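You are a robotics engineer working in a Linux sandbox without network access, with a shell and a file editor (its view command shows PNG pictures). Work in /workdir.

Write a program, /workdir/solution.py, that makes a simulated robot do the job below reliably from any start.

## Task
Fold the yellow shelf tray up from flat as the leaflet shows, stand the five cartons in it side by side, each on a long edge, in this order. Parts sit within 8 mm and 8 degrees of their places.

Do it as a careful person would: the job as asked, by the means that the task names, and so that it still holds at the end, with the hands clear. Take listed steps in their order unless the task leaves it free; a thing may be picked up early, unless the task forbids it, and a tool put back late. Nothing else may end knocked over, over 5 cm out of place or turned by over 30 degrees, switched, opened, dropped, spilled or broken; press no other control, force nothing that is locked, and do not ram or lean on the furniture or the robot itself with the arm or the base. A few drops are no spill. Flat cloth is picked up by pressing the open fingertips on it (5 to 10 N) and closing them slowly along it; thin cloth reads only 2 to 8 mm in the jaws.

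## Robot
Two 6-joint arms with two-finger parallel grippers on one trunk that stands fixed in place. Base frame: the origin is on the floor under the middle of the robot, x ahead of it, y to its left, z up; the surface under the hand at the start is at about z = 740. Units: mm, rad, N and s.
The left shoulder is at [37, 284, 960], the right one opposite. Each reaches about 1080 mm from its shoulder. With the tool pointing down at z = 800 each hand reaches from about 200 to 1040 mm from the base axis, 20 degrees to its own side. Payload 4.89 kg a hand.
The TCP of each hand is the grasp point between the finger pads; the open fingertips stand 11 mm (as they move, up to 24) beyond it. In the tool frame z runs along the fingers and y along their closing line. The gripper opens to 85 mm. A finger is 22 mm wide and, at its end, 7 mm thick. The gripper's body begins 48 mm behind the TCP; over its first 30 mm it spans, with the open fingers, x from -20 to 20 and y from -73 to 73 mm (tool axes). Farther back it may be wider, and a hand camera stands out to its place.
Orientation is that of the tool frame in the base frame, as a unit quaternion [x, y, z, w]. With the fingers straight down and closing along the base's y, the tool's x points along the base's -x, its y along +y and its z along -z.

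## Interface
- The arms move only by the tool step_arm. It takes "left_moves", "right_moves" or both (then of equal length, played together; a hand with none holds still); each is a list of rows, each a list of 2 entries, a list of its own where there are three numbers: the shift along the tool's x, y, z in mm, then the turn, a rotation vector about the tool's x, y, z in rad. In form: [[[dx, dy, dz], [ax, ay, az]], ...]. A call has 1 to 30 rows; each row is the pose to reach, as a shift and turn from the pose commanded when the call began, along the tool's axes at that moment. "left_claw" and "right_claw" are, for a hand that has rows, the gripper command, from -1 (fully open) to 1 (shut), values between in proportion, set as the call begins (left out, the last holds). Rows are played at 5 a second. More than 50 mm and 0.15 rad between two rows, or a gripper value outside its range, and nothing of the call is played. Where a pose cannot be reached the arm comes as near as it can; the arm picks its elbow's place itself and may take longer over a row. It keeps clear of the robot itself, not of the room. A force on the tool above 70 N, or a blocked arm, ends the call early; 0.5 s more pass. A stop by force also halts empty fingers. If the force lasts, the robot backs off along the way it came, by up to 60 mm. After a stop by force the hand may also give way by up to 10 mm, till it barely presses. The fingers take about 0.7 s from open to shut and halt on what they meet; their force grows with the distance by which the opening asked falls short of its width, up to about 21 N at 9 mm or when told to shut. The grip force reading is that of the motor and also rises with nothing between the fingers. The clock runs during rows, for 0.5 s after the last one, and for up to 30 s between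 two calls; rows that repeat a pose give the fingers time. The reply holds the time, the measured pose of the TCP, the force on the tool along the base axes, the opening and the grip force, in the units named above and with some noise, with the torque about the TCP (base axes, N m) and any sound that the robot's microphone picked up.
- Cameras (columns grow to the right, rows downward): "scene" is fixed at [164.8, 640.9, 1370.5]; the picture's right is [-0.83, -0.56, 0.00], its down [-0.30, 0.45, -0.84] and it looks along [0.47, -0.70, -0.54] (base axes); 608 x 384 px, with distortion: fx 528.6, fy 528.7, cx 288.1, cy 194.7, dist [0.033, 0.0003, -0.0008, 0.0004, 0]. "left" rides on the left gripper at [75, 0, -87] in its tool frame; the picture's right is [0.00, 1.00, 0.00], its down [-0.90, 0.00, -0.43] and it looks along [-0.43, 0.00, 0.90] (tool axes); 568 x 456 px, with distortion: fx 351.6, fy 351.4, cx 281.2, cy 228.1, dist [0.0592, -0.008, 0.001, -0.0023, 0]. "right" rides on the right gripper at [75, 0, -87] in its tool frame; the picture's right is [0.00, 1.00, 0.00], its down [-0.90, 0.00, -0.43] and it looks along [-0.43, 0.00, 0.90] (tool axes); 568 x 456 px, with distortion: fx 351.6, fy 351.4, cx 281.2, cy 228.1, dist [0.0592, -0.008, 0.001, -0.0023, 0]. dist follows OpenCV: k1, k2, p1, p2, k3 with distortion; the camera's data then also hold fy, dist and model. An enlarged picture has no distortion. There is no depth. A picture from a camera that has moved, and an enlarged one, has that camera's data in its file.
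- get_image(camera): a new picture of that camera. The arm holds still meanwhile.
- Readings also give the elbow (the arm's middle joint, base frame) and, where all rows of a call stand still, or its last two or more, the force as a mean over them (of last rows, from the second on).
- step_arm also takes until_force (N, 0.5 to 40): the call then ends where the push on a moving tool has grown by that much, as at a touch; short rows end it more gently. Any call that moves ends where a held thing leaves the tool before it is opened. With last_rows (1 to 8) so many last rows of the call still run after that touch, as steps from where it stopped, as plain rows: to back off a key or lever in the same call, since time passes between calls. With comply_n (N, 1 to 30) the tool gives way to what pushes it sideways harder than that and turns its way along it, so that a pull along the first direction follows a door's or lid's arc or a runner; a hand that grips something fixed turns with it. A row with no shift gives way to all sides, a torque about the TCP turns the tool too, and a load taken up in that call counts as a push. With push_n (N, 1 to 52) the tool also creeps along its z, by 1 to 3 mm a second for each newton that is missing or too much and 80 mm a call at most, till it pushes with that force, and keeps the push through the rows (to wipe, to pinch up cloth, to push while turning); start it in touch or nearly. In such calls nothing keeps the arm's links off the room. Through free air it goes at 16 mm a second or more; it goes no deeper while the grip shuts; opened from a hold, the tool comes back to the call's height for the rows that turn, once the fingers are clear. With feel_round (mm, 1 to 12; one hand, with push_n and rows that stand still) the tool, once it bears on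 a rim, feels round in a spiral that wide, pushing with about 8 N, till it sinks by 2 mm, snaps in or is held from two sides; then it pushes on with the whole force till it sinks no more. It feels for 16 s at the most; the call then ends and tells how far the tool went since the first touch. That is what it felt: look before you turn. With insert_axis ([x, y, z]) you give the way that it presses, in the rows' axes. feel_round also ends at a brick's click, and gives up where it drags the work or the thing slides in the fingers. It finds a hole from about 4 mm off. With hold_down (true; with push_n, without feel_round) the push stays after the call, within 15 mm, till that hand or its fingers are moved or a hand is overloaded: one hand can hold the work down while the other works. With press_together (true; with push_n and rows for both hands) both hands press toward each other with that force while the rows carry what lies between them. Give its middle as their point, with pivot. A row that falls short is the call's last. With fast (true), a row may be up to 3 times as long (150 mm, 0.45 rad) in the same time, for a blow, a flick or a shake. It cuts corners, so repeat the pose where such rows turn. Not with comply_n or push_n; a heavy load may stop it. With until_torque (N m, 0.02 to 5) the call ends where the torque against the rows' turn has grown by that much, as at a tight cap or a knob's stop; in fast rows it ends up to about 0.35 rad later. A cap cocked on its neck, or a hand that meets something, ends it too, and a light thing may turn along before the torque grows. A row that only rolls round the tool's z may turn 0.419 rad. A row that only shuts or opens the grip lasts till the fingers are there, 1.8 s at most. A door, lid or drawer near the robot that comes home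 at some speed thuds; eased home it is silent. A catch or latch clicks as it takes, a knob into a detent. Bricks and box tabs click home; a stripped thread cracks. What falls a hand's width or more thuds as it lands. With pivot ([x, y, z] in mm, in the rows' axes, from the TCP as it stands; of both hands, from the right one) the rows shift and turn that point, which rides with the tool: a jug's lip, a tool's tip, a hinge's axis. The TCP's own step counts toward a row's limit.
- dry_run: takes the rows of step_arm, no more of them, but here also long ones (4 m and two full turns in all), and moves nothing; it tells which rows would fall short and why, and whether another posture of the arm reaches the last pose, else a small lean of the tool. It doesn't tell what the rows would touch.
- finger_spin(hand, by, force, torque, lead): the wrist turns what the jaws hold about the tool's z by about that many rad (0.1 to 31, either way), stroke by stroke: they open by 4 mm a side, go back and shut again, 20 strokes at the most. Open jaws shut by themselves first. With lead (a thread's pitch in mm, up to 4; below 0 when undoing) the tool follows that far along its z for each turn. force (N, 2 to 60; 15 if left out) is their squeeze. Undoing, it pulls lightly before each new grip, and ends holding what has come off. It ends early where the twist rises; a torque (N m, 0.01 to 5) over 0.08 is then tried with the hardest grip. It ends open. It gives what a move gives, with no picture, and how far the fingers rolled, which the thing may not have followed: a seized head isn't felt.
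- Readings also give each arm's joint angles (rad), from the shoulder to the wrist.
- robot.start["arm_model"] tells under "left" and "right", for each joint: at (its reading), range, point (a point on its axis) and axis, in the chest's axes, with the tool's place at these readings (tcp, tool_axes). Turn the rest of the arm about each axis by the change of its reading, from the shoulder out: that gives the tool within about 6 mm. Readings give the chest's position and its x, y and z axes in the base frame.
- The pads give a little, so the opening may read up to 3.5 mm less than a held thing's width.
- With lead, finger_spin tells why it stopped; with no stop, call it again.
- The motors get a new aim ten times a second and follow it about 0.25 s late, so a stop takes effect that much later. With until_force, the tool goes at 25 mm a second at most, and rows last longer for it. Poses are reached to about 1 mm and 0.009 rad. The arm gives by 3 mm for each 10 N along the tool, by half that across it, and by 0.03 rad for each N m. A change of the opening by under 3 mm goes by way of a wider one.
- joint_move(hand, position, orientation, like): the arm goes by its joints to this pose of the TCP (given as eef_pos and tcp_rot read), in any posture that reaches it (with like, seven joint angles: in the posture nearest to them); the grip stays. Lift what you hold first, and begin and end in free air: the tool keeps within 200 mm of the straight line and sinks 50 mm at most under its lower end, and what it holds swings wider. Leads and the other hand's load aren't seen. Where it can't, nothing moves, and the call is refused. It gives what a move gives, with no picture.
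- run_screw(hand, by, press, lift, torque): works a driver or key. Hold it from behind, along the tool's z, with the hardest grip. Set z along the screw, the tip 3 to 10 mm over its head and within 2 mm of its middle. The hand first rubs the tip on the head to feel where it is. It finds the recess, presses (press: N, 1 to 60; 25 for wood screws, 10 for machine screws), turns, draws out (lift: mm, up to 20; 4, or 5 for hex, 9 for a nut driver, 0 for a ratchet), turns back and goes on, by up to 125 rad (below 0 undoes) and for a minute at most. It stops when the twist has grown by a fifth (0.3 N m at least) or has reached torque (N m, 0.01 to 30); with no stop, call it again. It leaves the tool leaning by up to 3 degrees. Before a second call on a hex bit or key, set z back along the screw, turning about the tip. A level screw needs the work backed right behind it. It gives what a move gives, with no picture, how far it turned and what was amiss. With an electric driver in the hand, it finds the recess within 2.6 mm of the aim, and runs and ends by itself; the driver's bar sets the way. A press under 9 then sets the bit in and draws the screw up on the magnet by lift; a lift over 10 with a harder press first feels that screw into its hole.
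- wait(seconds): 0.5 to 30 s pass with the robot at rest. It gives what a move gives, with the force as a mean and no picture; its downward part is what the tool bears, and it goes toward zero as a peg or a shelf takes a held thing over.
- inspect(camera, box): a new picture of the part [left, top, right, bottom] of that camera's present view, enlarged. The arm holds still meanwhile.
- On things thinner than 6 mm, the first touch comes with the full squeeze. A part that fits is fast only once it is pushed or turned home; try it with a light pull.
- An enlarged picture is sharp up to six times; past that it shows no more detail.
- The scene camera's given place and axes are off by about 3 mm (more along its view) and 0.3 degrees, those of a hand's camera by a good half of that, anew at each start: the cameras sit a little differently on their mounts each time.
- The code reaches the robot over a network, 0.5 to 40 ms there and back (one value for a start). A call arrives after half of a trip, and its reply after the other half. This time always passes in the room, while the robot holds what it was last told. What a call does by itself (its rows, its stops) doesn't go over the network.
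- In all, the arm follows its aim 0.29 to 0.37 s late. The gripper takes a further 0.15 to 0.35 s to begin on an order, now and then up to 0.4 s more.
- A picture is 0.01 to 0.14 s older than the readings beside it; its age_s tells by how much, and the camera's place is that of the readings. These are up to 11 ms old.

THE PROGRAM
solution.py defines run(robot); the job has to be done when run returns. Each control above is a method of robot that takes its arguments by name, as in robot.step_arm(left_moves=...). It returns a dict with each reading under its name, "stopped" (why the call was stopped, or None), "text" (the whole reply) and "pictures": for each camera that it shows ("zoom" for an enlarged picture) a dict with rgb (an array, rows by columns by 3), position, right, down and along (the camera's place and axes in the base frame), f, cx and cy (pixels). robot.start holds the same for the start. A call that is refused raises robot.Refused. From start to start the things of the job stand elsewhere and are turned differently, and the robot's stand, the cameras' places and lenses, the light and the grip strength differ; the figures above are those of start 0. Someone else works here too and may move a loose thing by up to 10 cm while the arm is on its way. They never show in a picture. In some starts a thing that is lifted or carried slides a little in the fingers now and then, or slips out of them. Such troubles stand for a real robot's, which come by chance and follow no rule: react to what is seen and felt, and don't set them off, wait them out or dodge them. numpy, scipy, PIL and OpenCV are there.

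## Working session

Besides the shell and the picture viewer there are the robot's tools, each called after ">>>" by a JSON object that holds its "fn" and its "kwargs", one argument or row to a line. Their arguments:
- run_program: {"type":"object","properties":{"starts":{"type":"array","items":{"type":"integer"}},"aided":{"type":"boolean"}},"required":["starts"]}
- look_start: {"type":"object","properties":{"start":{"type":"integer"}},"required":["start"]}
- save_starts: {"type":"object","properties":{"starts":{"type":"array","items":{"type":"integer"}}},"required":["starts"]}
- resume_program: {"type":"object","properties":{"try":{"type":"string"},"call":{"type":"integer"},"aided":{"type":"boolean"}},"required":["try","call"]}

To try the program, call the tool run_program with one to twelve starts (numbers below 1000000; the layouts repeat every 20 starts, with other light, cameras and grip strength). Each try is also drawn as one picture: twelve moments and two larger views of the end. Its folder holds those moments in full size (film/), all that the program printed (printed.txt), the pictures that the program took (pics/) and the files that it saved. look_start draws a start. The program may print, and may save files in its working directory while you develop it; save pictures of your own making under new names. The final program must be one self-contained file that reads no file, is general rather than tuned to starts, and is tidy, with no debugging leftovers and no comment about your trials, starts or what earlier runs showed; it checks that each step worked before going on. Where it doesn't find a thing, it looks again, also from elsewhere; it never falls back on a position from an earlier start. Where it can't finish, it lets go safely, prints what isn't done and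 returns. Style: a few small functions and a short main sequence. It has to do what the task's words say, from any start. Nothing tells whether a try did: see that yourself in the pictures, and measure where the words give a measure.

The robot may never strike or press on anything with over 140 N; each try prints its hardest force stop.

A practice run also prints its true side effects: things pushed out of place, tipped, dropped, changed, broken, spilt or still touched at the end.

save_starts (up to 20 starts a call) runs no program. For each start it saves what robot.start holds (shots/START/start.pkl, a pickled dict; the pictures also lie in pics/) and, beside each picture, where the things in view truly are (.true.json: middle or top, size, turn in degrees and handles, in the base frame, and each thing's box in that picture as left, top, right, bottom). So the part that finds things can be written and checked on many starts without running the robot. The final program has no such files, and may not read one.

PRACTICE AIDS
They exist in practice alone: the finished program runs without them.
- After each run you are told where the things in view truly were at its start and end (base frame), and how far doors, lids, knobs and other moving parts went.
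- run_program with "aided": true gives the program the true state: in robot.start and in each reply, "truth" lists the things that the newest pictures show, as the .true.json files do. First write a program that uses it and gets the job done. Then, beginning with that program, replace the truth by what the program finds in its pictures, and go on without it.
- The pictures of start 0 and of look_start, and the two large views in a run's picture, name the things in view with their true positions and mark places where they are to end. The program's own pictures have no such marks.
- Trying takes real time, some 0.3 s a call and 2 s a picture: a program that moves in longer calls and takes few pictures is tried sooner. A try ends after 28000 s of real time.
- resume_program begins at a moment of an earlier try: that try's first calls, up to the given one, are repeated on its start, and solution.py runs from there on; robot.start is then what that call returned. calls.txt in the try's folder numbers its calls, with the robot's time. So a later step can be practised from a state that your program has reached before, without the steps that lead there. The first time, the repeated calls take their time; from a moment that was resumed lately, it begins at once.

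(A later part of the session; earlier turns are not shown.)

```bash
cd /workdir; ls; wc -l src/*.py; cat dev/mk.sh; cat src/e_load.py
```

```text
dev
pics
runs
shots
solution.py
src
start0
  201 src/a_base.py
  338 src/b_see.py
  113 src/c_plan.py
  184 src/d_fold.py
  172 src/e_load.py
  124 src/f_main.py
 1132 total
#!/bin/sh
cd /workdir
cat src/a_base.py src/b_see.py src/c_plan.py src/d_fold.py src/e_load.py src/f_main.py > dev/prog.py
if [ "$1" = final ]; then cp dev/prog.py solution.py; exit; fi
(cat dev/prog.py; echo; echo 'Rot=Rotation'; echo 'def unit(v): return np.asarray(v,float)/norm(v)'; cat dev/coll.py dev/aid.py "$@") > solution.py


# ---------------------------------------------------------------- loading

GRIP = tips(10, 0, -GRIP_DEPTH, 0, THICK)  # the tool in the carton's frame; the camera just sees the band


class Held:
    """A carton in the hand, whose print shows how it has slid since it was gripped."""

    def __init__(self, view):
        self.origin = refine_carton(view, view.tool @ inv(GRIP), 5, 0.4)[0]
        x, y, _ = apply(GRIP @ inv(view.tool) @ self.origin, (50, 0, 0))  # its best seen part; the pads set its yaw
        self.gripped = self.pose = inv(GRIP) @ shift(x - 50, y)
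        self.prints = {blur: self.top_print(view, self.pose, blur) for blur in (4, 1)}

    @staticmethod
    def top_print(view, pose, blur):
        x, y = np.meshgrid(np.arange(-35, 92, 0.5), np.arange(-8, 8.1, 0.5))
        patch = np.log(view.sample(view.rgb, apply(view.tool @ pose, np.dstack([x, y, 0 * x])))[..., 0] + 0.1)
        patch = np.tanh(8 * (cv2.GaussianBlur(patch, (0, 0), blur) - cv2.GaussianBlur(patch, (0, 0), 4 + 2 * blur)))
        return patch / norm(patch)

    def update(self, view):
        """Find the carton's pose in the tool's frame anew."""
        slid = lambda v: self.gripped @ shift(40 + v[0], v[1] / 4, v[2]) @ turn("y", v[3]) @ shift(-40)
        unlike = lambda v, blur: -np.sum(self.top_print(view, slid(v), blur) * self.prints[blur])
        guesses = itertools.product(range(-15, 16, 3), [0], range(-18, 10, 3), range(-15, 16, 3))
        values = min(guesses, key=lambda v: unlike(v, 4))
        for blur in self.prints:
            options = dict(initial_simplex=values + blur * np.eye(5, 4), xatol=0.02)
            values = minimize(unlike, values, (blur,), "Nelder-Mead", options=options).x
        if unlike(values, 1) > -0.5:
            raise Trouble("the carton hangs askew in the hand")
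        self.pose = slid(values)


def pick_carton(arms, end, carton):
    arms.travel(end, shift(z=GRIP_DEPTH + 20) @ carton @ GRIP, jaws=42)
    carton, match = refine_carton(arms.view(end), carton, 9, 0.7)
    if match < MATCH:
        raise Trouble("the carton is not where it was")
    arms.move(end, [shift(z=GRIP_DEPTH + 6) @ carton @ GRIP])
    if not arms.move(end, [carton @ GRIP], step=5, until_force=5):
        raise Trouble("a finger met the carton's top")
    arms.grip(end, THICK - 4, THICK + 3, "carton")
    arms.carton = Held(arms.view(end))
    arms.nudge(end, (0, 0, 35), step=12)


def sight(arms, tray, end):
    """Hold the carton beside the tray, and measure both in one picture."""
    arms.travel(end, tray.pose @ shift(30, 125, CLEAR + TALL) @ inv(arms.carton.pose))
    view, bare = arms.view(end), copy.copy(tray)
    arms.carton.update(view)
    for carton in [view.tool @ arms.carton.pose] + [tray.slot(number) for number in range(tray.cartons)]:
        view.free &= ~view.draw(carton, box_faces(2.5))
    bare.cartons = 0
    fit_tray(view, bare)
    if misfit(view, bare) > 0.08 or np.any(np.abs(bare.place - tray.place) > (12, 12, 5)):
        raise Trouble("the tray is not where it was")
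    tray.place = bare.place


def over_slot(tray, carton, along, aside, rise):
    """Tool pose with the held carton so far off its slot.

    Beside others it leans away to leave room for the finger, but so little that it rights itself."""
    lean, foot = 7 if 0 < tray.cartons < 4 else 0, shift(0, THICK / 2, -TALL)
    return tray.slot(tray.cartons) @ shift(along, aside, rise) @ foot @ turn("x", -lean) @ inv(carton.pose @ foot)


def lower_carton(arms, tray, end, along):
    """Lower the carton into the tray; False if it lands on the rim.

    The last one has no room to lean: it finds its gap by sliding first, and stops above the floor."""
    carton, last = arms.carton, tray.cartons == 4
    at = lambda aside, rise: over_slot(tray, carton, along, aside, rise)
    if not arms.move(end, [at(10, RIM + 12)], step=5, until_force=4):
        raise Trouble("the carton met its neighbour")
    carton.update(arms.view(end))
    rise = finger_reach(THICK) - carton.pose[2, 3] + 3 if last else 2
    if last:
        arms.move(end, [at(10, RIM + 6), at(-5, RIM + 6), at(-4, RIM + 6)], step=3)
    arms.move(end, [at(-4 if last else 10, rise)], step=4, until_force=4)
    carton.update(arms.view(end))
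    feet = apply(arms.measured(end) @ carton.pose, [(s * LONG / 2, 0, -TALL) for s in SIGNS])
    if feet[:, 2].max() < TABLE + FLOOR + rise + 8:
        return True
    arms.nudge(end, (0, 0, 12), step=6)
    return False


def stand_carton(arms, tray, end):
    """Lower the carton beside the others, slide its foot up to them and let it settle."""
    sight(arms, tray, end)
    offsets = sorted((0, 2.5, -2.5, 5, -5), key=lambda along: abs(along - tray.offset[end]))
    arms.move(end, [over_slot(tray, arms.carton, offsets[0], 10, CLEAR)], step=20)
    try:
        tray.offset[end] = next((along for along in offsets if lower_carton(arms, tray, end, along)), None)
        if tray.offset[end] is None:
            tray.offset[end] = 0
            raise Trouble("the carton did not go down into the tray")
        for way in (-14, 2.5) if tray.cartons < 4 else ():
            arms.nudge(end, way * tray.pose[:3, 1], step=3)
        arms.stay(end, 5, jaws=THICK + 4)
    finally:
        tray.cartons += not arms.holding[end]  # one that slips from here falls into the tray
    arms.move(end, [arms.aim[end] @ shift(z=-height) for height in (25, 50)], step=8)


def straighten(arms, tray):
    """Lift the newest carton by its upper edge, should it lean on the near wall, and push it up to the others."""
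    end, foot, arc = 1 if tray.place[1] > 0 else -1, (tray.cartons - 1) * THICK - INSIDE, []
    for lean in np.linspace(65, 0, 14):
        v, z = foot + THICK * cos(lean) + TALL * sin(lean) + 12, TALL * cos(lean) - np.interp(lean, (45, 65), (18, 36))
        arc.append(tips(0, v, z if v > INSIDE + 16 else max(z, RIM + 4)))
    low = 42 if tray.cartons < 4 else RIM + 4
    arc += [tips(0, v + gap, z) for gap, z in ((12, z), (12, low), (-2, low))]
    arms.park(-end)
    take_station(arms, tray, end, arc[0], jaws=0)
    arms.move(end, [tray.pose @ pose for pose in arc[1:]], step=4, until_force=6)
    arms.nudge(end, 8 * tray.pose[:3, 1])


def set_down(arms, end, goal):
    """Lower the held carton till it stands, and let it go."""
    arms.travel(end, shift(z=40) @ goal)
    arms.move(end, [shift(z=-15) @ goal], step=3, until_force=3)
    arms.stay(end, jaws=THICK + 12)


def find_fallen(arms, tray, end, comb, half):
    """The points (u, v) of a carton that lies on this comb, and whether its band is at the near end."""
    arms.hover(end, comb, 370, facing=90)
    view, grid = arms.view(end), plan_grid(COMB + 15)
    free = view.free & ~cv2.dilate(np.bitwise_or(*silhouettes(view, tray)), np.ones((15, 15)))
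    for patch in patches(view.sample(free * view.for_carton, grid) > 0, grid, 10000):
        points = np.insert(patch, 2, grid[0, 0, 2], axis=1)
        u, v, _ = apply(inv(comb), points).T
        if abs(u.mean()) < half + 38 and abs(v.mean()) < 70:
            return u, v, view.sample(view.warm, points[None])[0] @ (v - v.mean()) > 0


def raise_fallen(arms, tray, end, comb, half, u, v, band_near):
    """Push a carton till it tips over the comb's edge, take its raised edge and stand it across the comb."""
    side = -np.sign(u.mean() if abs(u.mean()) > half - 5 else (inv(comb) @ tray.pose)[0, 3])
    at = lambda back, z=COMB + 7.5: straddle(comb @ shift(y=v.mean()), side, back - half, z, 55, 50)
    start = max(np.max(u * side) + half + 12, 60)
    arms.travel(end, at(start, CLEAR), jaws=55)
    if not arms.move(end, [at(start)], step=5, until_force=4):
        raise Trouble("the hand has no room beside the fallen carton")
    arms.move(end, [at(back) for back in (44, 50, 50, 50, 23)], step=5, until_force=6)
    arms.grip(end, THICK - 4, THICK + 10, "carton")
    stand = on_table(*comb[:2, 3], 145 if heading(comb) > 90 else 215) @ shift(z=COMB + TALL)
    band_ahead = band_near == (side == 1)  # the two long edges have their bands at opposite ends
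    set_down(arms, end, stand @ tips(0, 0, -GRIP_DEPTH, 0 if band_ahead else 180, THICK))
    return stand


def next_carton(arms, tray, bench):
    """A hand and the carton for it to pick; one that has toppled comes last, and is stood up first."""
    for end, cartons in find_cartons(arms, tray).items():
        if cartons:
            return end, min(cartons, key=lambda carton: norm(carton[:2, 3] - tray.place[:2]))
    for end, cartons in bench.combs.items():
        comb, half = on_table(*np.mean(cartons, axis=0)[:2, 3], heading(cartons[0]) - 90), PITCH * len(cartons) / 2
        fallen = find_fallen(arms, tray, end, comb, half)
        if fallen:
            arms.park(-end)
            return end, raise_fallen(arms, tray, end, comb, half, *fallen)
    raise Trouble("no carton stands in a comb or lies on one")
```

```bash
cd /workdir; cat src/a_base.py src/f_main.py
```

```text
"""Fold the yellow shelf tray and stand the five cartons in it.

Lengths are in mm and angles in degrees; poses are 4 x 4 matrices. In the tray's frame u runs
along the tray to the robot's left, v across it toward the robot and z up from the table.
`end` is +1 for the left end (and the left hand), -1 for the right; `side` is +1 for the near
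long wall, -1 for the far one.
"""
import copy
import itertools
import re

import cv2
import numpy as np
from numpy.linalg import inv, norm
from scipy.optimize import minimize
from scipy.spatial.transform import Rotation

TABLE = 740.0
HAND = {1: "left", -1: "right"}
SIGNS = (1, -1)
LONG, THICK, TALL, BAND = 198.0, 21.0, 109.0, 14.0  # a carton, and its orange band
COMB, PITCH = 30.0, 56.0  # a comb's height, and its width for each carton
COMB_TOP = 115.0  # height of a carton that stands in its comb
FLOOR, RIM, INSIDE = 1.6, 54.0, 54.2  # the tray's floor, its rim, half its inner width
GRIP_DEPTH = 20.0
LIFT = 45.0  # the tray is carried this high, above the combs
CLEAR = 135.0  # fingertips at this height pass over everything on the table
MATCH = 0.06  # the least fit of a carton to a picture that counts


class Trouble(Exception):
    """A step did not go as it should."""


# ---------------------------------------------------------------- geometry

def shift(x=0.0, y=0.0, z=0.0):
    pose = np.eye(4)
    pose[:3, 3] = x, y, z
    return pose


def turn(axis, angle):
    pose, (i, j) = np.eye(4), {"x": (1, 2), "y": (2, 0), "z": (0, 1)}[axis]
    pose[i, i] = pose[j, j] = cos(angle)
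    pose[j, i], pose[i, j] = sin(angle), -sin(angle)
    return pose


def sin(angle):
    return np.sin(np.radians(angle))


def cos(angle):
    return np.cos(np.radians(angle))


def on_table(x, y, yaw):
    return shift(x, y, TABLE) @ turn("z", yaw)


def heading(pose):
    return np.degrees(np.arctan2(pose[1, 0], pose[0, 0])) % 360


def apply(pose, points):
    return np.asarray(points, float) @ pose[:3, :3].T + pose[:3, 3]


def finger_reach(jaws):
    """How far the fingertips stand beyond the TCP at this opening."""
    return np.sqrt(57.5 ** 2 - (jaws / 2 - 5.7) ** 2) - 33.2


def tips(u, v, z, facing=90, jaws=0, lean=0):
    """Tool pose with the fingertips' middle at (u, v, z) and the camera out toward `facing`."""
    return (shift(u, v, z) @ turn("y", lean) @ turn("z", facing) @ turn("x", 180)
            @ shift(z=-finger_reach(jaws)))


def toward(end):
    return 90 - 90 * end


def row(origin, pose):
    step = inv(origin) @ pose
    return [step[:3, 3], Rotation.from_matrix(step[:3, :3]).as_rotvec()]


def subdivide(pose, waypoints, step):
    poses = []
    for goal in waypoints:
        slide, spin = row(pose, goal)
        count = int(max(norm(slide) / step, norm(spin) / 0.13)) + 1
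        for part in np.arange(1, count + 1) / count:
            between = shift(*slide * part)
            between[:3, :3] = Rotation.from_rotvec(spin * part).as_matrix()
            poses.append(pose @ between)
        pose = goal
    return poses


# ---------------------------------------------------------------- the arms

class Arms:
    """Absolute moves on top of the robot's relative rows."""

    def __init__(self, robot):
        self.robot, self.reply, self.clicks = robot, robot.start, 0
        self.aim = {end: self.measured(end) for end in SIGNS}
        self.home = {end: on_table(620, 340 * end, 180) for end in SIGNS}
        self.holding, self.carton = {end: None for end in SIGNS}, None

    def call(self, control, **arguments):
        try:
            reply = getattr(self.robot, control)(**arguments)
        except self.robot.Refused as refusal:
            raise Trouble(f"the robot refused a call ({refusal})") from None
        self.reply = {**self.reply, **reply}
        self.clicks += reply["text"].count("click")

    def measured(self, end):
        pose = shift(*self.reply[HAND[end] + "_eef_pos"])
        pose[:3, :3] = Rotation.from_quat(self.reply[HAND[end] + "_tcp_rot"]).as_matrix()
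        return pose

    def opening(self, end):
        return self.reply[HAND[end] + "_grip_width"]

    def move(self, end, waypoints, jaws=None, step=40, slack=15, **options):
        """Go through the waypoints; False if the touch asked for by until_force came first."""
        if jaws is not None:
            options[HAND[end] + "_claw"], self.holding[end] = 1 - jaws / 42.5, None
        poses = subdivide(self.aim[end], waypoints, step)
        while poses:
            part = poses[:30]
            options[HAND[end] + "_moves"] = [[r.tolist() for r in row(self.aim[end], pose)] for pose in part]
            self.call("step_arm", **options)
            stop = self.reply["stopped"] or ""
            short = norm(self.measured(end)[:3, 3] - part[-1][:3, 3])
            self.aim[end] = self.measured(end) if stop or short > 15 or "push_n" in options else part[-1]
            if self.holding[end] and ("left the tool" in stop or self.opening(end) < 0.5):
                thing, self.holding[end] = self.holding[end], None
                raise Trouble(f"the {thing} slipped out of the {HAND[end]} hand")
            if "as was asked" in stop:
                return False
            if "left the tool" in stop:
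                played = re.search(r"row (\d+)", stop)
                poses = subdivide(self.aim[end], poses[int(played[1]) - 1 if played else len(part):], step)
            elif stop or (short > slack and "push_n" not in options):
                raise Trouble(f"a move of the {HAND[end]} hand ended early ({stop or 'it fell short'})")
            else:
                poses = poses[30:]
        return True

    def stay(self, end, rows=4, **options):
        return self.move(end, [self.aim[end]] * rows, **options)

    def nudge(self, end, offset, **options):
        return self.move(end, [shift(*offset) @ self.aim[end]], **options)

    def grip(self, end, least, most, thing):
        self.stay(end, jaws=0)
        if not least < self.opening(end) < most:
            raise Trouble(f"the {HAND[end]} hand missed the {thing}")
        self.holding[end] = thing

    def back_off(self, end, offset=(0, 0, 50)):
        """Leave a pressing contact, after which only the measured pose is known."""
        self.move(end, [shift(*offset) @ self.aim[end]] * 2, step=25, slack=40)
        self.aim[end] = self.measured(end)

    def travel(self, end, goal, jaws=None, slack=15):
        """Rise, cross over (never spinning the camera past the far side) and come down to goal."""
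        level = TABLE + CLEAR + finger_reach(0) + (TALL - GRIP_DEPTH) * bool(self.holding[end])
        start, over = (shift(z=max(0, level - pose[2, 3])) @ pose for pose in (self.aim[end], goal))
        if start[2, 3] > self.aim[end][2, 3] + 1:
            self.move(end, [start], slack=40)
        path = [over, goal]
        if abs(heading(start) - heading(over)) > 150:
            middle = (start[:3, 3] + over[:3, 3]) / 2
            path.insert(0, shift(*middle) @ turn("z", (heading(start) + heading(over)) / 2) @ turn("x", 180))
        self.move(end, path, jaws, slack=slack)

    def view(self, end):
        """Take a picture once the hand has come to rest; the next move starts from there."""
        self.call("wait", seconds=0.6)
        self.call("get_image", camera=HAND[end])
        self.aim[end] = self.measured(end)
        return View(self.reply["pictures"][HAND[end]], self.aim[end], self.opening(end))

    def hover(self, end, place, height, facing=0):
        """Hold the hand where its camera has a place in full view, clear of the fingers."""
        goal = place @ tips(22 * cos(facing), 22 * sin(facing), height, facing, 85)
        slide, spin = row(self.aim[end], goal)
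        if norm(slide) > 4 or norm(spin) > 0.03:
            self.travel(end, goal, None if self.holding[end] else 85, slack=150)

    def park(self, end):
        """Wait above this hand's cartons."""
        self.hover(end, self.home[end], 370)


# ---------------------------------------------------------------- the job

def look_around(arms, tray, bench):
    bench.leaflet = survey(arms, tray)
    find_tray(arms, tray)
    bench.look(arms, tray)
    edges = apply(tray.pose, tray.outline()[:, :3])
    bench.front = min(edges[:, 0].min(), *(carton[0, 3] - 90 for carton in bench.cartons)) + 15


def next_bend(tray, panel, angle, first, most):
    """How far to bend a panel: a little more each time that it sprang back too far."""
    again = panel in tray.bends and angle > 60
    tray.bends[panel] = min(most, tray.bends[panel] + (92 - angle) / 0.6) if again else first
    return tray.bends[panel]


def raise_wall(arms, tray, bench):
    """Stand up one more long wall, the roomier one first."""
    bench.look(arms, tray)
    side = max(tray.walls_to_do,
               key=lambda side: (side in tray.loose_walls, bench.clearance(wall_room(side), tray.place)[0]))
    if tray.walls[side] < 86:
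        make_room(arms, tray, bench, wall_room(side))
        fold_wall(arms, tray, side, next_bend(tray, side, tray.walls[side], 156, 166))
        find_tray(arms, tray)
    if tray.walls[side] < 86:
        raise Trouble("the long wall has sprung back")
    tray.walls_to_do.remove(side)


def turn_ears(arms, tray, bench, end):
    bench.look(arms, tray)
    make_room(arms, tray, bench, ear_room(end))
    ears = {side: tray.ears[end, side] for side in SIGNS}
    fold_ears(arms, tray, end, {side: next_bend(tray, (end, side), angle, 134, 150) for side, angle in ears.items()
                                if angle < 78 or (end, side) not in tray.bends})
    find_tray(arms, tray)
    if min(tray.ears[end, side] for side in SIGNS) < 78 or min(tray.walls.values()) < 84:
        raise Trouble("an ear or its wall has sprung back")


def close_end(arms, tray, bench):
    """Fold and lock one more end wall, the roomier one first."""
    bench.look(arms, tray)
    end = max((end for end in SIGNS if not tray.tabs[end]),
              key=lambda end: (end in tray.loose_ends, bench.clearance(end_room(end), tray.place)[0]))
    make_room(arms, tray, bench, end_room(end))
    fold_end(arms, tray, end)
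    find_tray(arms, tray)
    if arms.clicks == tray.tabs[-end] or tray.ends[end][0] < 72:
        raise Trouble("the end wall has not locked")
    tray.tabs[end], tray.ends[end] = arms.clicks - tray.tabs[-end], [90, 180]
    tray.loose_ends.clear()
    if all(tray.tabs.values()):
        tray.walls, tray.loose_walls = {side: 90 for side in SIGNS}, set()


def load_carton(arms, tray, bench, standing):
    """Stand one more carton in the tray."""
    if tray.cartons == standing:
        if not any(arms.holding.values()):
            pick_carton(arms, *next_carton(arms, tray, bench))
        end = 1 if arms.holding[1] else -1
        arms.park(-end)
        stand_carton(arms, tray, end)
    else:
        straighten(arms, tray)
    if not stack_stands(find_tray(arms, tray), tray):
        raise Trouble("the cartons do not stand side by side in the tray")


def withdraw(arms):
    """Raise both hands, the higher one first; only a carton stays in the jaws."""
    for end in sorted(SIGNS, key=lambda end: -arms.aim[end][2, 3]):
        if arms.holding[end] == "tray":
            arms.nudge(end, (0, 0, -LIFT), step=5, until_force=2)
        if arms.holding[end] != "carton" and 1 < arms.opening(end) < 30:
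            arms.stay(end, jaws=arms.opening(end) + 8, slack=40)
        arms.back_off(end)
        arms.park(end)


def persist(arms, tray, bench, step, *arguments):
    """Do a step; after a trouble raise the hands, look at the tray again and try anew."""
    for attempt in range(6):
        try:
            if attempt:
                withdraw(arms)
            if attempt and tray.place is not None:
                find_tray(arms, tray)
            step(arms, tray, bench, *arguments)
            return True
        except Trouble as trouble:
            print(f"Trouble: {trouble}.")
    return False


def let_go(arms):
    """Leave both hands empty and clear of everything."""
    try:
        for end in SIGNS:
            if arms.holding[end] == "carton":
                set_down(arms, end, arms.carton.origin @ inv(arms.carton.pose))
        withdraw(arms)
    except Trouble as trouble:
        print(f"Not done: clearing the hands ({trouble}).")


STEPS = {"finding the things": (look_around,),
         "the first long wall": (raise_wall,), "the second long wall": (raise_wall,),
         "the left ears": (turn_ears, 1), "the right ears": (turn_ears, -1),
         "the first end wall": (close_end,), "the second end wall": (close_end,),
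         **{f"carton {number + 1}": (load_carton, number) for number in range(5)}}


def run(robot):
    arms, tray, bench, to_do = Arms(robot), Tray(), Bench(), list(STEPS)
    while to_do and persist(arms, tray, bench, *STEPS[to_do[0]]):
        to_do.pop(0)
    let_go(arms)
    print(f"Not done: {', '.join(to_do)}." if to_do else "The tray is folded and holds the five cartons.")
```

```bash
cd /workdir; cat src/b_see.py
```

```text
# ---------------------------------------------------------------- seeing

class View:
    """A hand camera's picture, undistorted, doubled in size and sorted into colours."""

    def __init__(self, picture, tool, jaws):
        fx, fy, distortion = picture["f"], picture.get("fy", picture["f"]), np.array(picture.get("dist", [0.0] * 5))
        lens = np.array([[fx, 0, picture["cx"]], [0, fy, picture["cy"]], [0, 0, 1]])
        large = np.array([[2, 0, 0.5], [0, 2, 0.5], [0, 0, 1]]) @ lens
        size = 2 * picture["rgb"].shape[1], 2 * picture["rgb"].shape[0]
        maps = cv2.initUndistortRectifyMap(lens, distortion, None, large, size, cv2.CV_32F)
        rgb = cv2.remap(np.float32(picture["rgb"]), *maps, cv2.INTER_LINEAR, borderMode=cv2.BORDER_REPLICATE)
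        self.rgb, self.tool, self.eye = cv2.GaussianBlur(rgb, (0, 0), 1.2), tool, np.array(picture["position"])
        self.matrix = large @ np.array([picture["right"], picture["down"], picture["along"]])
        tip = self.project(apply(tool, [(14, s * max(jaws / 2 - 4, 0), finger_reach(jaws)) for s in SIGNS]))
        self.free = cv2.remap(np.ones(picture["rgb"].shape[:2], np.uint8), *maps, cv2.INTER_NEAREST)
        self.free[[0, -1]] = self.free[:, [0, -1]] = 0
        self.free[int(tip[0, 1]):, :int(tip[1, 0]) + 1] = self.free[int(tip[0, 1]):, int(tip[0, 0]):] = 0
        warmth = lambda rgb: (rgb[..., 0] - rgb[..., 2]) / (rgb[..., 0] + rgb[..., 2] + 0.25)
        plain = self.rgb[(warmth(self.rgb) < 0.2) & (self.free > 0)]
        self.rgb /= np.percentile(plain, 60, axis=0).astype(np.float32)  # the table becomes (1, 1, 1)
        self.warm = np.clip((warmth(self.rgb) - 0.12) / 0.3, 0, 1)
        self.dark, black = (np.clip((limit - self.rgb[..., 1]) / 0.2, 0, 1) * (1 - self.warm) for limit in (0.75, 0.6))
        self.layers = np.dstack([self.warm, self.dark, self.rgb[..., 0], self.free]) * self.free[..., None]
        self.for_tray, self.for_carton = 2 * self.warm + 0.7 * self.dark - 1, 2 * (self.warm + black) - 1

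    def project(self, points):
        rays = (points - self.eye) @ self.matrix.T
        return np.clip(rays[..., :2] / np.maximum(rays[..., 2:], 1), -8000, 8000)

    def draw(self, pose, faces):
        mask = np.zeros(self.free.shape, np.uint8)
        for face in faces:
            cv2.fillPoly(mask, [np.int32(self.project(apply(pose, face)) * 16 + 0.5)], 1, shift=4)
        return mask

    def sample(self, image, points):
        return cv2.remap(image, self.project(points).astype(np.float32), None, cv2.INTER_LINEAR,
                         borderMode=cv2.BORDER_REPLICATE)


def climb(score, start, scales, sizes=(8, 4, 2, 1, 0.5, 0.25)):
    """Pattern search for the values that score highest."""
    best = np.array(start, float)
    record, steps = score(best), [sign * step for step in np.diag(scales) if step.any() for sign in SIGNS]
    for size in sizes:
        before = None
        while before != record:
            before = record
            for step in steps:
                value = score(best + size * step)
                if value > record:
                    best, record = best + size * step, value
    return best


def plan_grid(height, cell=2.5):
    x, y = np.meshgrid(np.arange(200, 1100, cell), np.arange(-700, 700, cell), indexing="ij")
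    return np.dstack([x, y, np.full_like(x, TABLE + height)])


def patches(mask, grid, least):
    """The places (x, y) in each large patch of a mask on the grid, the largest first."""
    mask = cv2.morphologyEx(np.uint8(mask), cv2.MORPH_CLOSE, np.ones((3, 3)))
    _, labels, stats, _ = cv2.connectedComponentsWithStats(cv2.morphologyEx(mask, cv2.MORPH_OPEN, np.ones((5, 5))))
    cell = grid[1, 0, 0] - grid[0, 0, 0]
    return [grid[labels == i][:, :2] for i in np.argsort(-stats[:, 4]) if i and stats[i, 4] * cell ** 2 > least]


class Tray:
    """Where the tray is and how far each of its panels is bent."""

    def __init__(self):
        self.place = None
        self.walls = {side: 0.0 for side in SIGNS}
        self.ears = {(end, side): 0.0 for end in SIGNS for side in SIGNS}
        self.ends = {end: [0.0, 0.0] for end in SIGNS}  # the outer wall, and the inner one against it
        self.tabs = {end: 0 for end in SIGNS}  # how many have clicked home
        self.walls_to_do = list(SIGNS)
        self.loose_walls, self.loose_ends = set(), set()  # bent, but not yet locked
        self.bends = {}  # how far each wall and ear has been bent
        self.cartons = 0
        self.offset = {end: 0 for end in SIGNS}  # how far along u each hand has to aim to clear the rim

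    @property
    def pose(self):
        return on_table(*self.place)

    def slot(self, number):
        """The pose of the carton with this number, counted from the far wall."""
        return self.pose @ shift(0, (THICK + 0.2) * (number + 0.5) - INSIDE, FLOOR + TALL)

    def wall_points(self, side, points, angle):
        """Points (u, distance from the crease, distance inward) of a long wall in the tray's frame."""
        return apply(shift(0, 55, 0.8) @ turn("x", angle), points) * (1, side, 1)

    def ear_points(self, end, side, outline, angle):
        points = [((105.4 + out * cos(angle)) * end, up, out * sin(angle)) for out, up in outline]
        return self.wall_points(side, points, self.walls[side])

    def faces(self):
        faces = [[(107.7 * end, 55 * side, FLOOR) for end, side in ((1, 1), (1, -1), (-1, -1), (-1, 1))]]
        for side, angle in self.walls.items():
            faces.append(self.wall_points(side, [(106, 0, 0), (106, 51.5, 0), (-106, 51.5, 0), (-106, 0, 0)], angle))
        for (end, side), angle in self.ears.items():
            outline = [(0, 2), (47.1, 2), (51.1, 6), (51.1, 34), (26.6, 48.3), (0, 50.3)]
            faces.append(self.ear_points(end, side, outline, angle))
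        for end, (outer, inner) in self.ends.items():
            u, z = 107.7, 0.8
            for length, angle, root, tip in ((52, outer, 55.7, 55.7), (4.9, outer + inner / 2, 55.7, 55.7),
                                             (50, outer + inner, 52.5, 49.7)):
                u2, z2 = u + length * cos(angle), z + length * sin(angle)
                faces.append([(u * end, root, z), (u2 * end, tip, z2), (u2 * end, -tip, z2), (u * end, -root, z)])
                u, z = u2, z2
        return faces

    def outline(self):
        """Points (u, v, z, 0) along the edges of all panels."""
        points = np.vstack([np.linspace(a, b, int(norm(np.subtract(a, b)) / 25) + 1, endpoint=False)
                            for face in self.faces()[1:] for a, b in zip(face, np.roll(face, 1, axis=0))])
        return np.c_[points, np.zeros(len(points))]


def box_faces(margin=0):
    """A carton's top and sides; its frame is in the middle of its top, with x toward the band."""
    ring = [(a * (LONG / 2 + margin), b * (THICK / 2 + margin)) for a, b in ((-1, -1), (-1, 1), (1, 1), (1, -1))]
    sides = [[(*a, 0), (*b, 0), (*b, -TALL), (*a, -TALL)] for a, b in zip(ring, ring[1:] + ring[:1])]
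    return [[(*corner, 0) for corner in ring]] + sides


def silhouettes(view, tray):
    """The pixels that the tray and the cartons in it should cover."""
    faces = [apply(tray.slot(number), face) for number in range(tray.cartons) for face in box_faces()]
    stack = view.draw(np.eye(4), faces)
    return view.draw(tray.pose, tray.faces()) & ~stack & view.free, stack & view.free


def cover(view, tray):
    """How well the tray, as it is thought to be, explains the picture."""
    return sum(cv2.mean(evidence, mask)[0] * cv2.countNonZero(mask)
               for evidence, mask in zip((view.for_tray, view.for_carton), silhouettes(view, tray)))


def misfit(view, tray):
    """The share of the tray's expected picture in which the table shows instead."""
    mask = cv2.erode(np.bitwise_or(*silhouettes(view, tray)), np.ones((7, 7)))
    table = cv2.morphologyEx(1 - view.warm - view.dark, cv2.MORPH_OPEN, np.ones((9, 9)))
    return cv2.mean(table, mask)[0] if cv2.countNonZero(mask) > 5000 else 1.0


def fit_tray(view, tray, walls=(), ends=()):
    """Fit the tray's place together with the angles of these walls; either may have changed most."""
    def score(values):
        tray.place, wall_angles, end_angles = np.split(values, (3, 3 + len(walls)))
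        tray.walls.update(zip(walls, np.clip(wall_angles, 0, 100)))
        tray.ends.update(zip(ends, np.clip(end_angles.reshape(-1, 2), 0, (90, 180))))
        return cover(view, tray)

    values = np.concatenate([tray.place, [tray.walls[side] for side in walls], *[tray.ends[end] for end in ends]])
    scales, of_place = np.array([1, 1, 0.4] + [3] * (len(values) - 3)), np.arange(len(values)) < 3
    starts = [climb(score, values, scales * of_place, (16, 8, 4, 2))]
    if ends:
        shapes = itertools.product(range(0, 91, 15), range(0, 181, 30))
        starts.append(max((np.r_[values[:-2], shape] for shape in shapes), key=score))
    elif walls:
        starts.append(climb(score, values, scales * ~of_place, (16, 8, 4, 2)))
    score(max((climb(score, start, scales, (4, 2, 1, 0.5, 0.25)) for start in starts), key=score))


def fit_rims(view, tray):
    """Measure the near wall and the ears by their dashed cut edges; an ear that sticks out, by its outline."""
    red = view.rgb[..., 0]
    lines = view.free * (1 - red / (cv2.morphologyEx(red, cv2.MORPH_CLOSE, np.ones((9, 9))) + 0.01))

    def by_edge(angles, edge):
        darkness = view.sample(lines, apply(tray.pose, [edge(angle) for angle in angles]))
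        dashes = np.sqrt(np.abs(darkness[:, 3:] - darkness[:, :-3]))
        return angles[np.argmax(dashes.mean(axis=1) ** 2 * darkness.mean(axis=1) ** 0.5)]

    def outline(ear, angle):
        tray.ears[ear] = angle
        return cover(view, tray)

    for side in (side for side in tray.loose_walls if tray.walls[side] > 60):
        rim = [(u, 51.5, 0) for u in range(-95, 96)]
        if side == 1:
            tray.walls[side] = by_edge(np.arange(60, 105, 0.5), lambda angle: tray.wall_points(side, rim, angle))
        rim = [(out, np.interp(out, (0, 26.6, 51.1), (50.3, 48.3, 34))) for out in range(5, 50)]
        for ear in ((end, side) for end in SIGNS if end not in tray.loose_ends and not tray.tabs[end]):
            best, angle = max((outline(ear, angle), angle) for angle in range(-60, 31, 3))
            if best < outline(ear, 90) + 300:
                angle = by_edge(np.arange(-10, 106), lambda angle: tray.ear_points(*ear, rim, angle))
            tray.ears[ear] = angle


def find_leaflet(views):
    """The leaflet's foot, as the line x = a + b y behind which nothing may go."""
    grid = plan_grid(0)
    white = np.max([view.sample(view.free * view.rgb.min(axis=2), grid) for view in views], axis=0) > 1.2
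    found = patches(white & (grid[..., 0] > 550), grid, 6000)
    if not found:
        return None
    x, y = np.vstack(found).T
    lines = [(np.percentile(x - slope * y, 0.2), slope) for slope in np.arange(-0.4, 0.4, 0.01)]
    return max(lines, key=lambda line: np.sum(np.abs(x - line[1] * y - line[0] - 4) < 6))


def spot_tray(views, leaflet):
    grid = plan_grid(FLOOR)
    warm = np.max([view.sample(view.free * view.warm, grid) for view in views], axis=0) > 0.5
    found = patches(warm & (grid[..., 0] < leaflet[0] + leaflet[1] * grid[..., 1] + 5), grid, 5000)
    if found:
        (x, y), (a, b), angle = cv2.minAreaRect(np.float32(found[0]))
        return np.array([x, y, (angle + 90 * (a < b)) % 180])


def survey(arms, tray):
    """Look over the table from high up, from one place after another till the tray is found."""
    views = []
    for x in (490, 620, 390):
        for end in SIGNS:
            arms.hover(end, on_table(x, 220 * end, 180), 450)
        views = [arms.view(end) for end in SIGNS if not arms.holding[end]] + views
        leaflet = find_leaflet(views)
        tray.place = spot_tray(views, leaflet) if leaflet else None
        if tray.place is not None:
            return leaflet
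    raise Trouble("the tray and its leaflet were not found")


def find_tray(arms, tray):
    """Measure the tray from straight above; where it is not found there, search the table."""
    for _ in range(5):
        end = 1 if tray.place[1] > 0 else -1
        end = -end if arms.holding[end] else end
        arms.park(-end)
        arms.hover(end, tray.pose, 260, facing=90)
        view, expected, shape = arms.view(end), tray.place, (dict(tray.walls), dict(tray.ends))
        fit_tray(view, tray, tray.loose_walls, tray.loose_ends)
        moved = np.any(np.abs(tray.place - expected) > (12, 12, 6))
        if not moved:
            fit_rims(view, tray)
            if misfit(view, tray) < 0.05 + 0.02 * tray.cartons:
                return view
        if not moved or misfit(view, tray) > 0.2:
            tray.walls, tray.ends = shape
            survey(arms, tray)
    raise Trouble("the tray does not look as it should")


def check_tray(view, tray):
    """Make sure that the tray has not been moved since it was measured."""
    seen = copy.copy(tray)
    fit_tray(view, seen)
    gain = (cover(view, seen) - cover(view, tray)) / (cv2.countNonZero(silhouettes(view, tray)[0]) + 50000)
    if gain > 0.12 and np.any(np.abs(seen.place - tray.place) > (10, 10, 5)):
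        raise Trouble("the tray is not where it was")


def carton_match(view, poses, gap):
    """How well the band, the line of print and the edges of a carton's top at each pose fit the picture."""
    def look(xs, ys):
        points = np.array([(x, y, 0, 1) for x in xs for y in ys])
        return np.moveaxis(view.sample(view.layers, (points @ np.swapaxes(poses, 1, 2))[..., :3]), 2, 0)

    def mean_seen(values, *looks):
        seen = np.prod([layers[3] for layers in looks], axis=0) > 0.99
        return np.maximum(np.sum(seen * values, axis=1), 0) / np.maximum(seen.sum(axis=1), 15)

    band, rest = (look([LONG / 2 - BAND + way * gap], np.linspace(-8, 8, 5)) for way in SIGNS)
    match = (band[0] * np.clip(band[2] - rest[2], 0, 1)).mean(axis=1) ** 0.5
    middle, left, right = (look(np.r_[-90:-52:2, -7:78:2], [y]) for y in (0, -7, 7))
    ridge = np.clip(middle[2] / (np.maximum(left[2], right[2]) + 0.01) - 1, -0.3, 0.4)
    match *= mean_seen(ridge, middle, left, right) * mean_seen(left[1] + right[1], left, right)
    for side in SIGNS:
        inner, outer = (look(range(-96, 97, 3), [side * (THICK / 2 - way * gap)]) for way in SIGNS)
        match *= 0.3 + mean_seen(np.abs(inner[2] - outer[2]) ** 0.5, inner, outer)
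    return match


def refine_carton(view, pose, reach, gap):
    """Fit the place of an upright carton within reach of a pose; gives the pose and how well it matches."""
    moved = lambda x, y, yaw: pose @ shift(x, y) @ turn("z", yaw)
    grid = np.array(list(itertools.product(np.linspace(-reach, reach, 15), repeat=3))) * (1, 1, 0.5)
    coarse = carton_match(view, np.array([moved(*values) for values in grid]), 2 * gap)
    values = climb(lambda v: carton_match(view, moved(*v)[None], gap)[0], grid[coarse.argmax()],
                   (gap, gap, gap / 2), (2, 1, 0.5, 0.2))
    return moved(*values), coarse.max()


def stack_stands(view, tray):
    """Whether the top of each carton in the tray shows where it should."""
    for slot in map(tray.slot, range(tray.cartons)):
        top, match = refine_carton(view, slot, 9, 1.2)
        if match < MATCH or norm(top[:2, 3] - slot[:2, 3]) > 7.5:
            return False
    return True


def cartons_in(view, home):
    """The poses of the cartons that stand in a comb near home."""
    grid = plan_grid(COMB_TOP)
    near = norm(grid[..., :2] - home[:2, 3], axis=2) < 330
    warm, dark = np.moveaxis(view.sample(view.layers, grid)[..., :2], 2, 0)
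    bands = grid[near & (cv2.erode(warm, np.ones((3, 3))) > 0.5) & (cv2.dilate(dark, np.ones((13, 13))) > 0.5)]
    bands, poses, found = bands[:30000], [], []
    for yaw in range(126, 236, 2) if len(bands) else ():
        spine = np.outer(np.linspace(-180, -14, 9), (cos(yaw), sin(yaw), 0))
        _, dark, _, seen = view.sample(view.layers, bands[:, None] + spine).sum(axis=1).T
        likely = bands[dark > np.maximum(0.7 * seen, 3)]
        poses += [shift(*band) @ turn("z", yaw) @ shift((BAND - LONG) / 2) for band in likely]
    poses = np.reshape(poses, (-1, 4, 4))
    match = np.concatenate([carton_match(view, poses[i:i + 5000], 2.5) for i in range(0, len(poses), 5000)] + [[]])
    while len(poses) and match.max() > MATCH / 2:
        pose, quality = refine_carton(view, poses[match.argmax()], 6, 1.2)
        if quality > MATCH:
            found.append(pose)
        offsets = apply(inv(poses[match.argmax()]), poses[:, :3, 3])
        apart = (np.abs(offsets[:, 1]) > 38) | (np.abs(offsets[:, 0]) > LONG)
        poses, match = poses[apart], match[apart]
    return found


def find_cartons(arms, tray):
    """The cartons that still stand in each hand's comb, sought from one place after another."""
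    found, homes = {end: [] for end in SIGNS}, dict(arms.home)
    for ahead, aside in ((0, 0), (-110, 0), (-210, 0), (130, 0), (0, 130), (-170, 130), (0, -110)):
        for end in SIGNS:
            centre, part = (arms.home[end], 0.25) if found[end] else (homes[end], 1)
            arms.hover(end, shift(part * ahead, part * aside * end) @ centre, 370)
            seen = [pose for pose in cartons_in(arms.view(end), centre) if norm(pose[:2, 3] - tray.place[:2]) > 100]
            if seen and len(seen) >= len(found[end]):
                found[end], arms.home[end] = seen, on_table(*np.mean(seen, axis=0)[:2, 3], 180)
        if len(found[1]) + len(found[-1]) + tray.cartons >= 5:
            break
    return found
```

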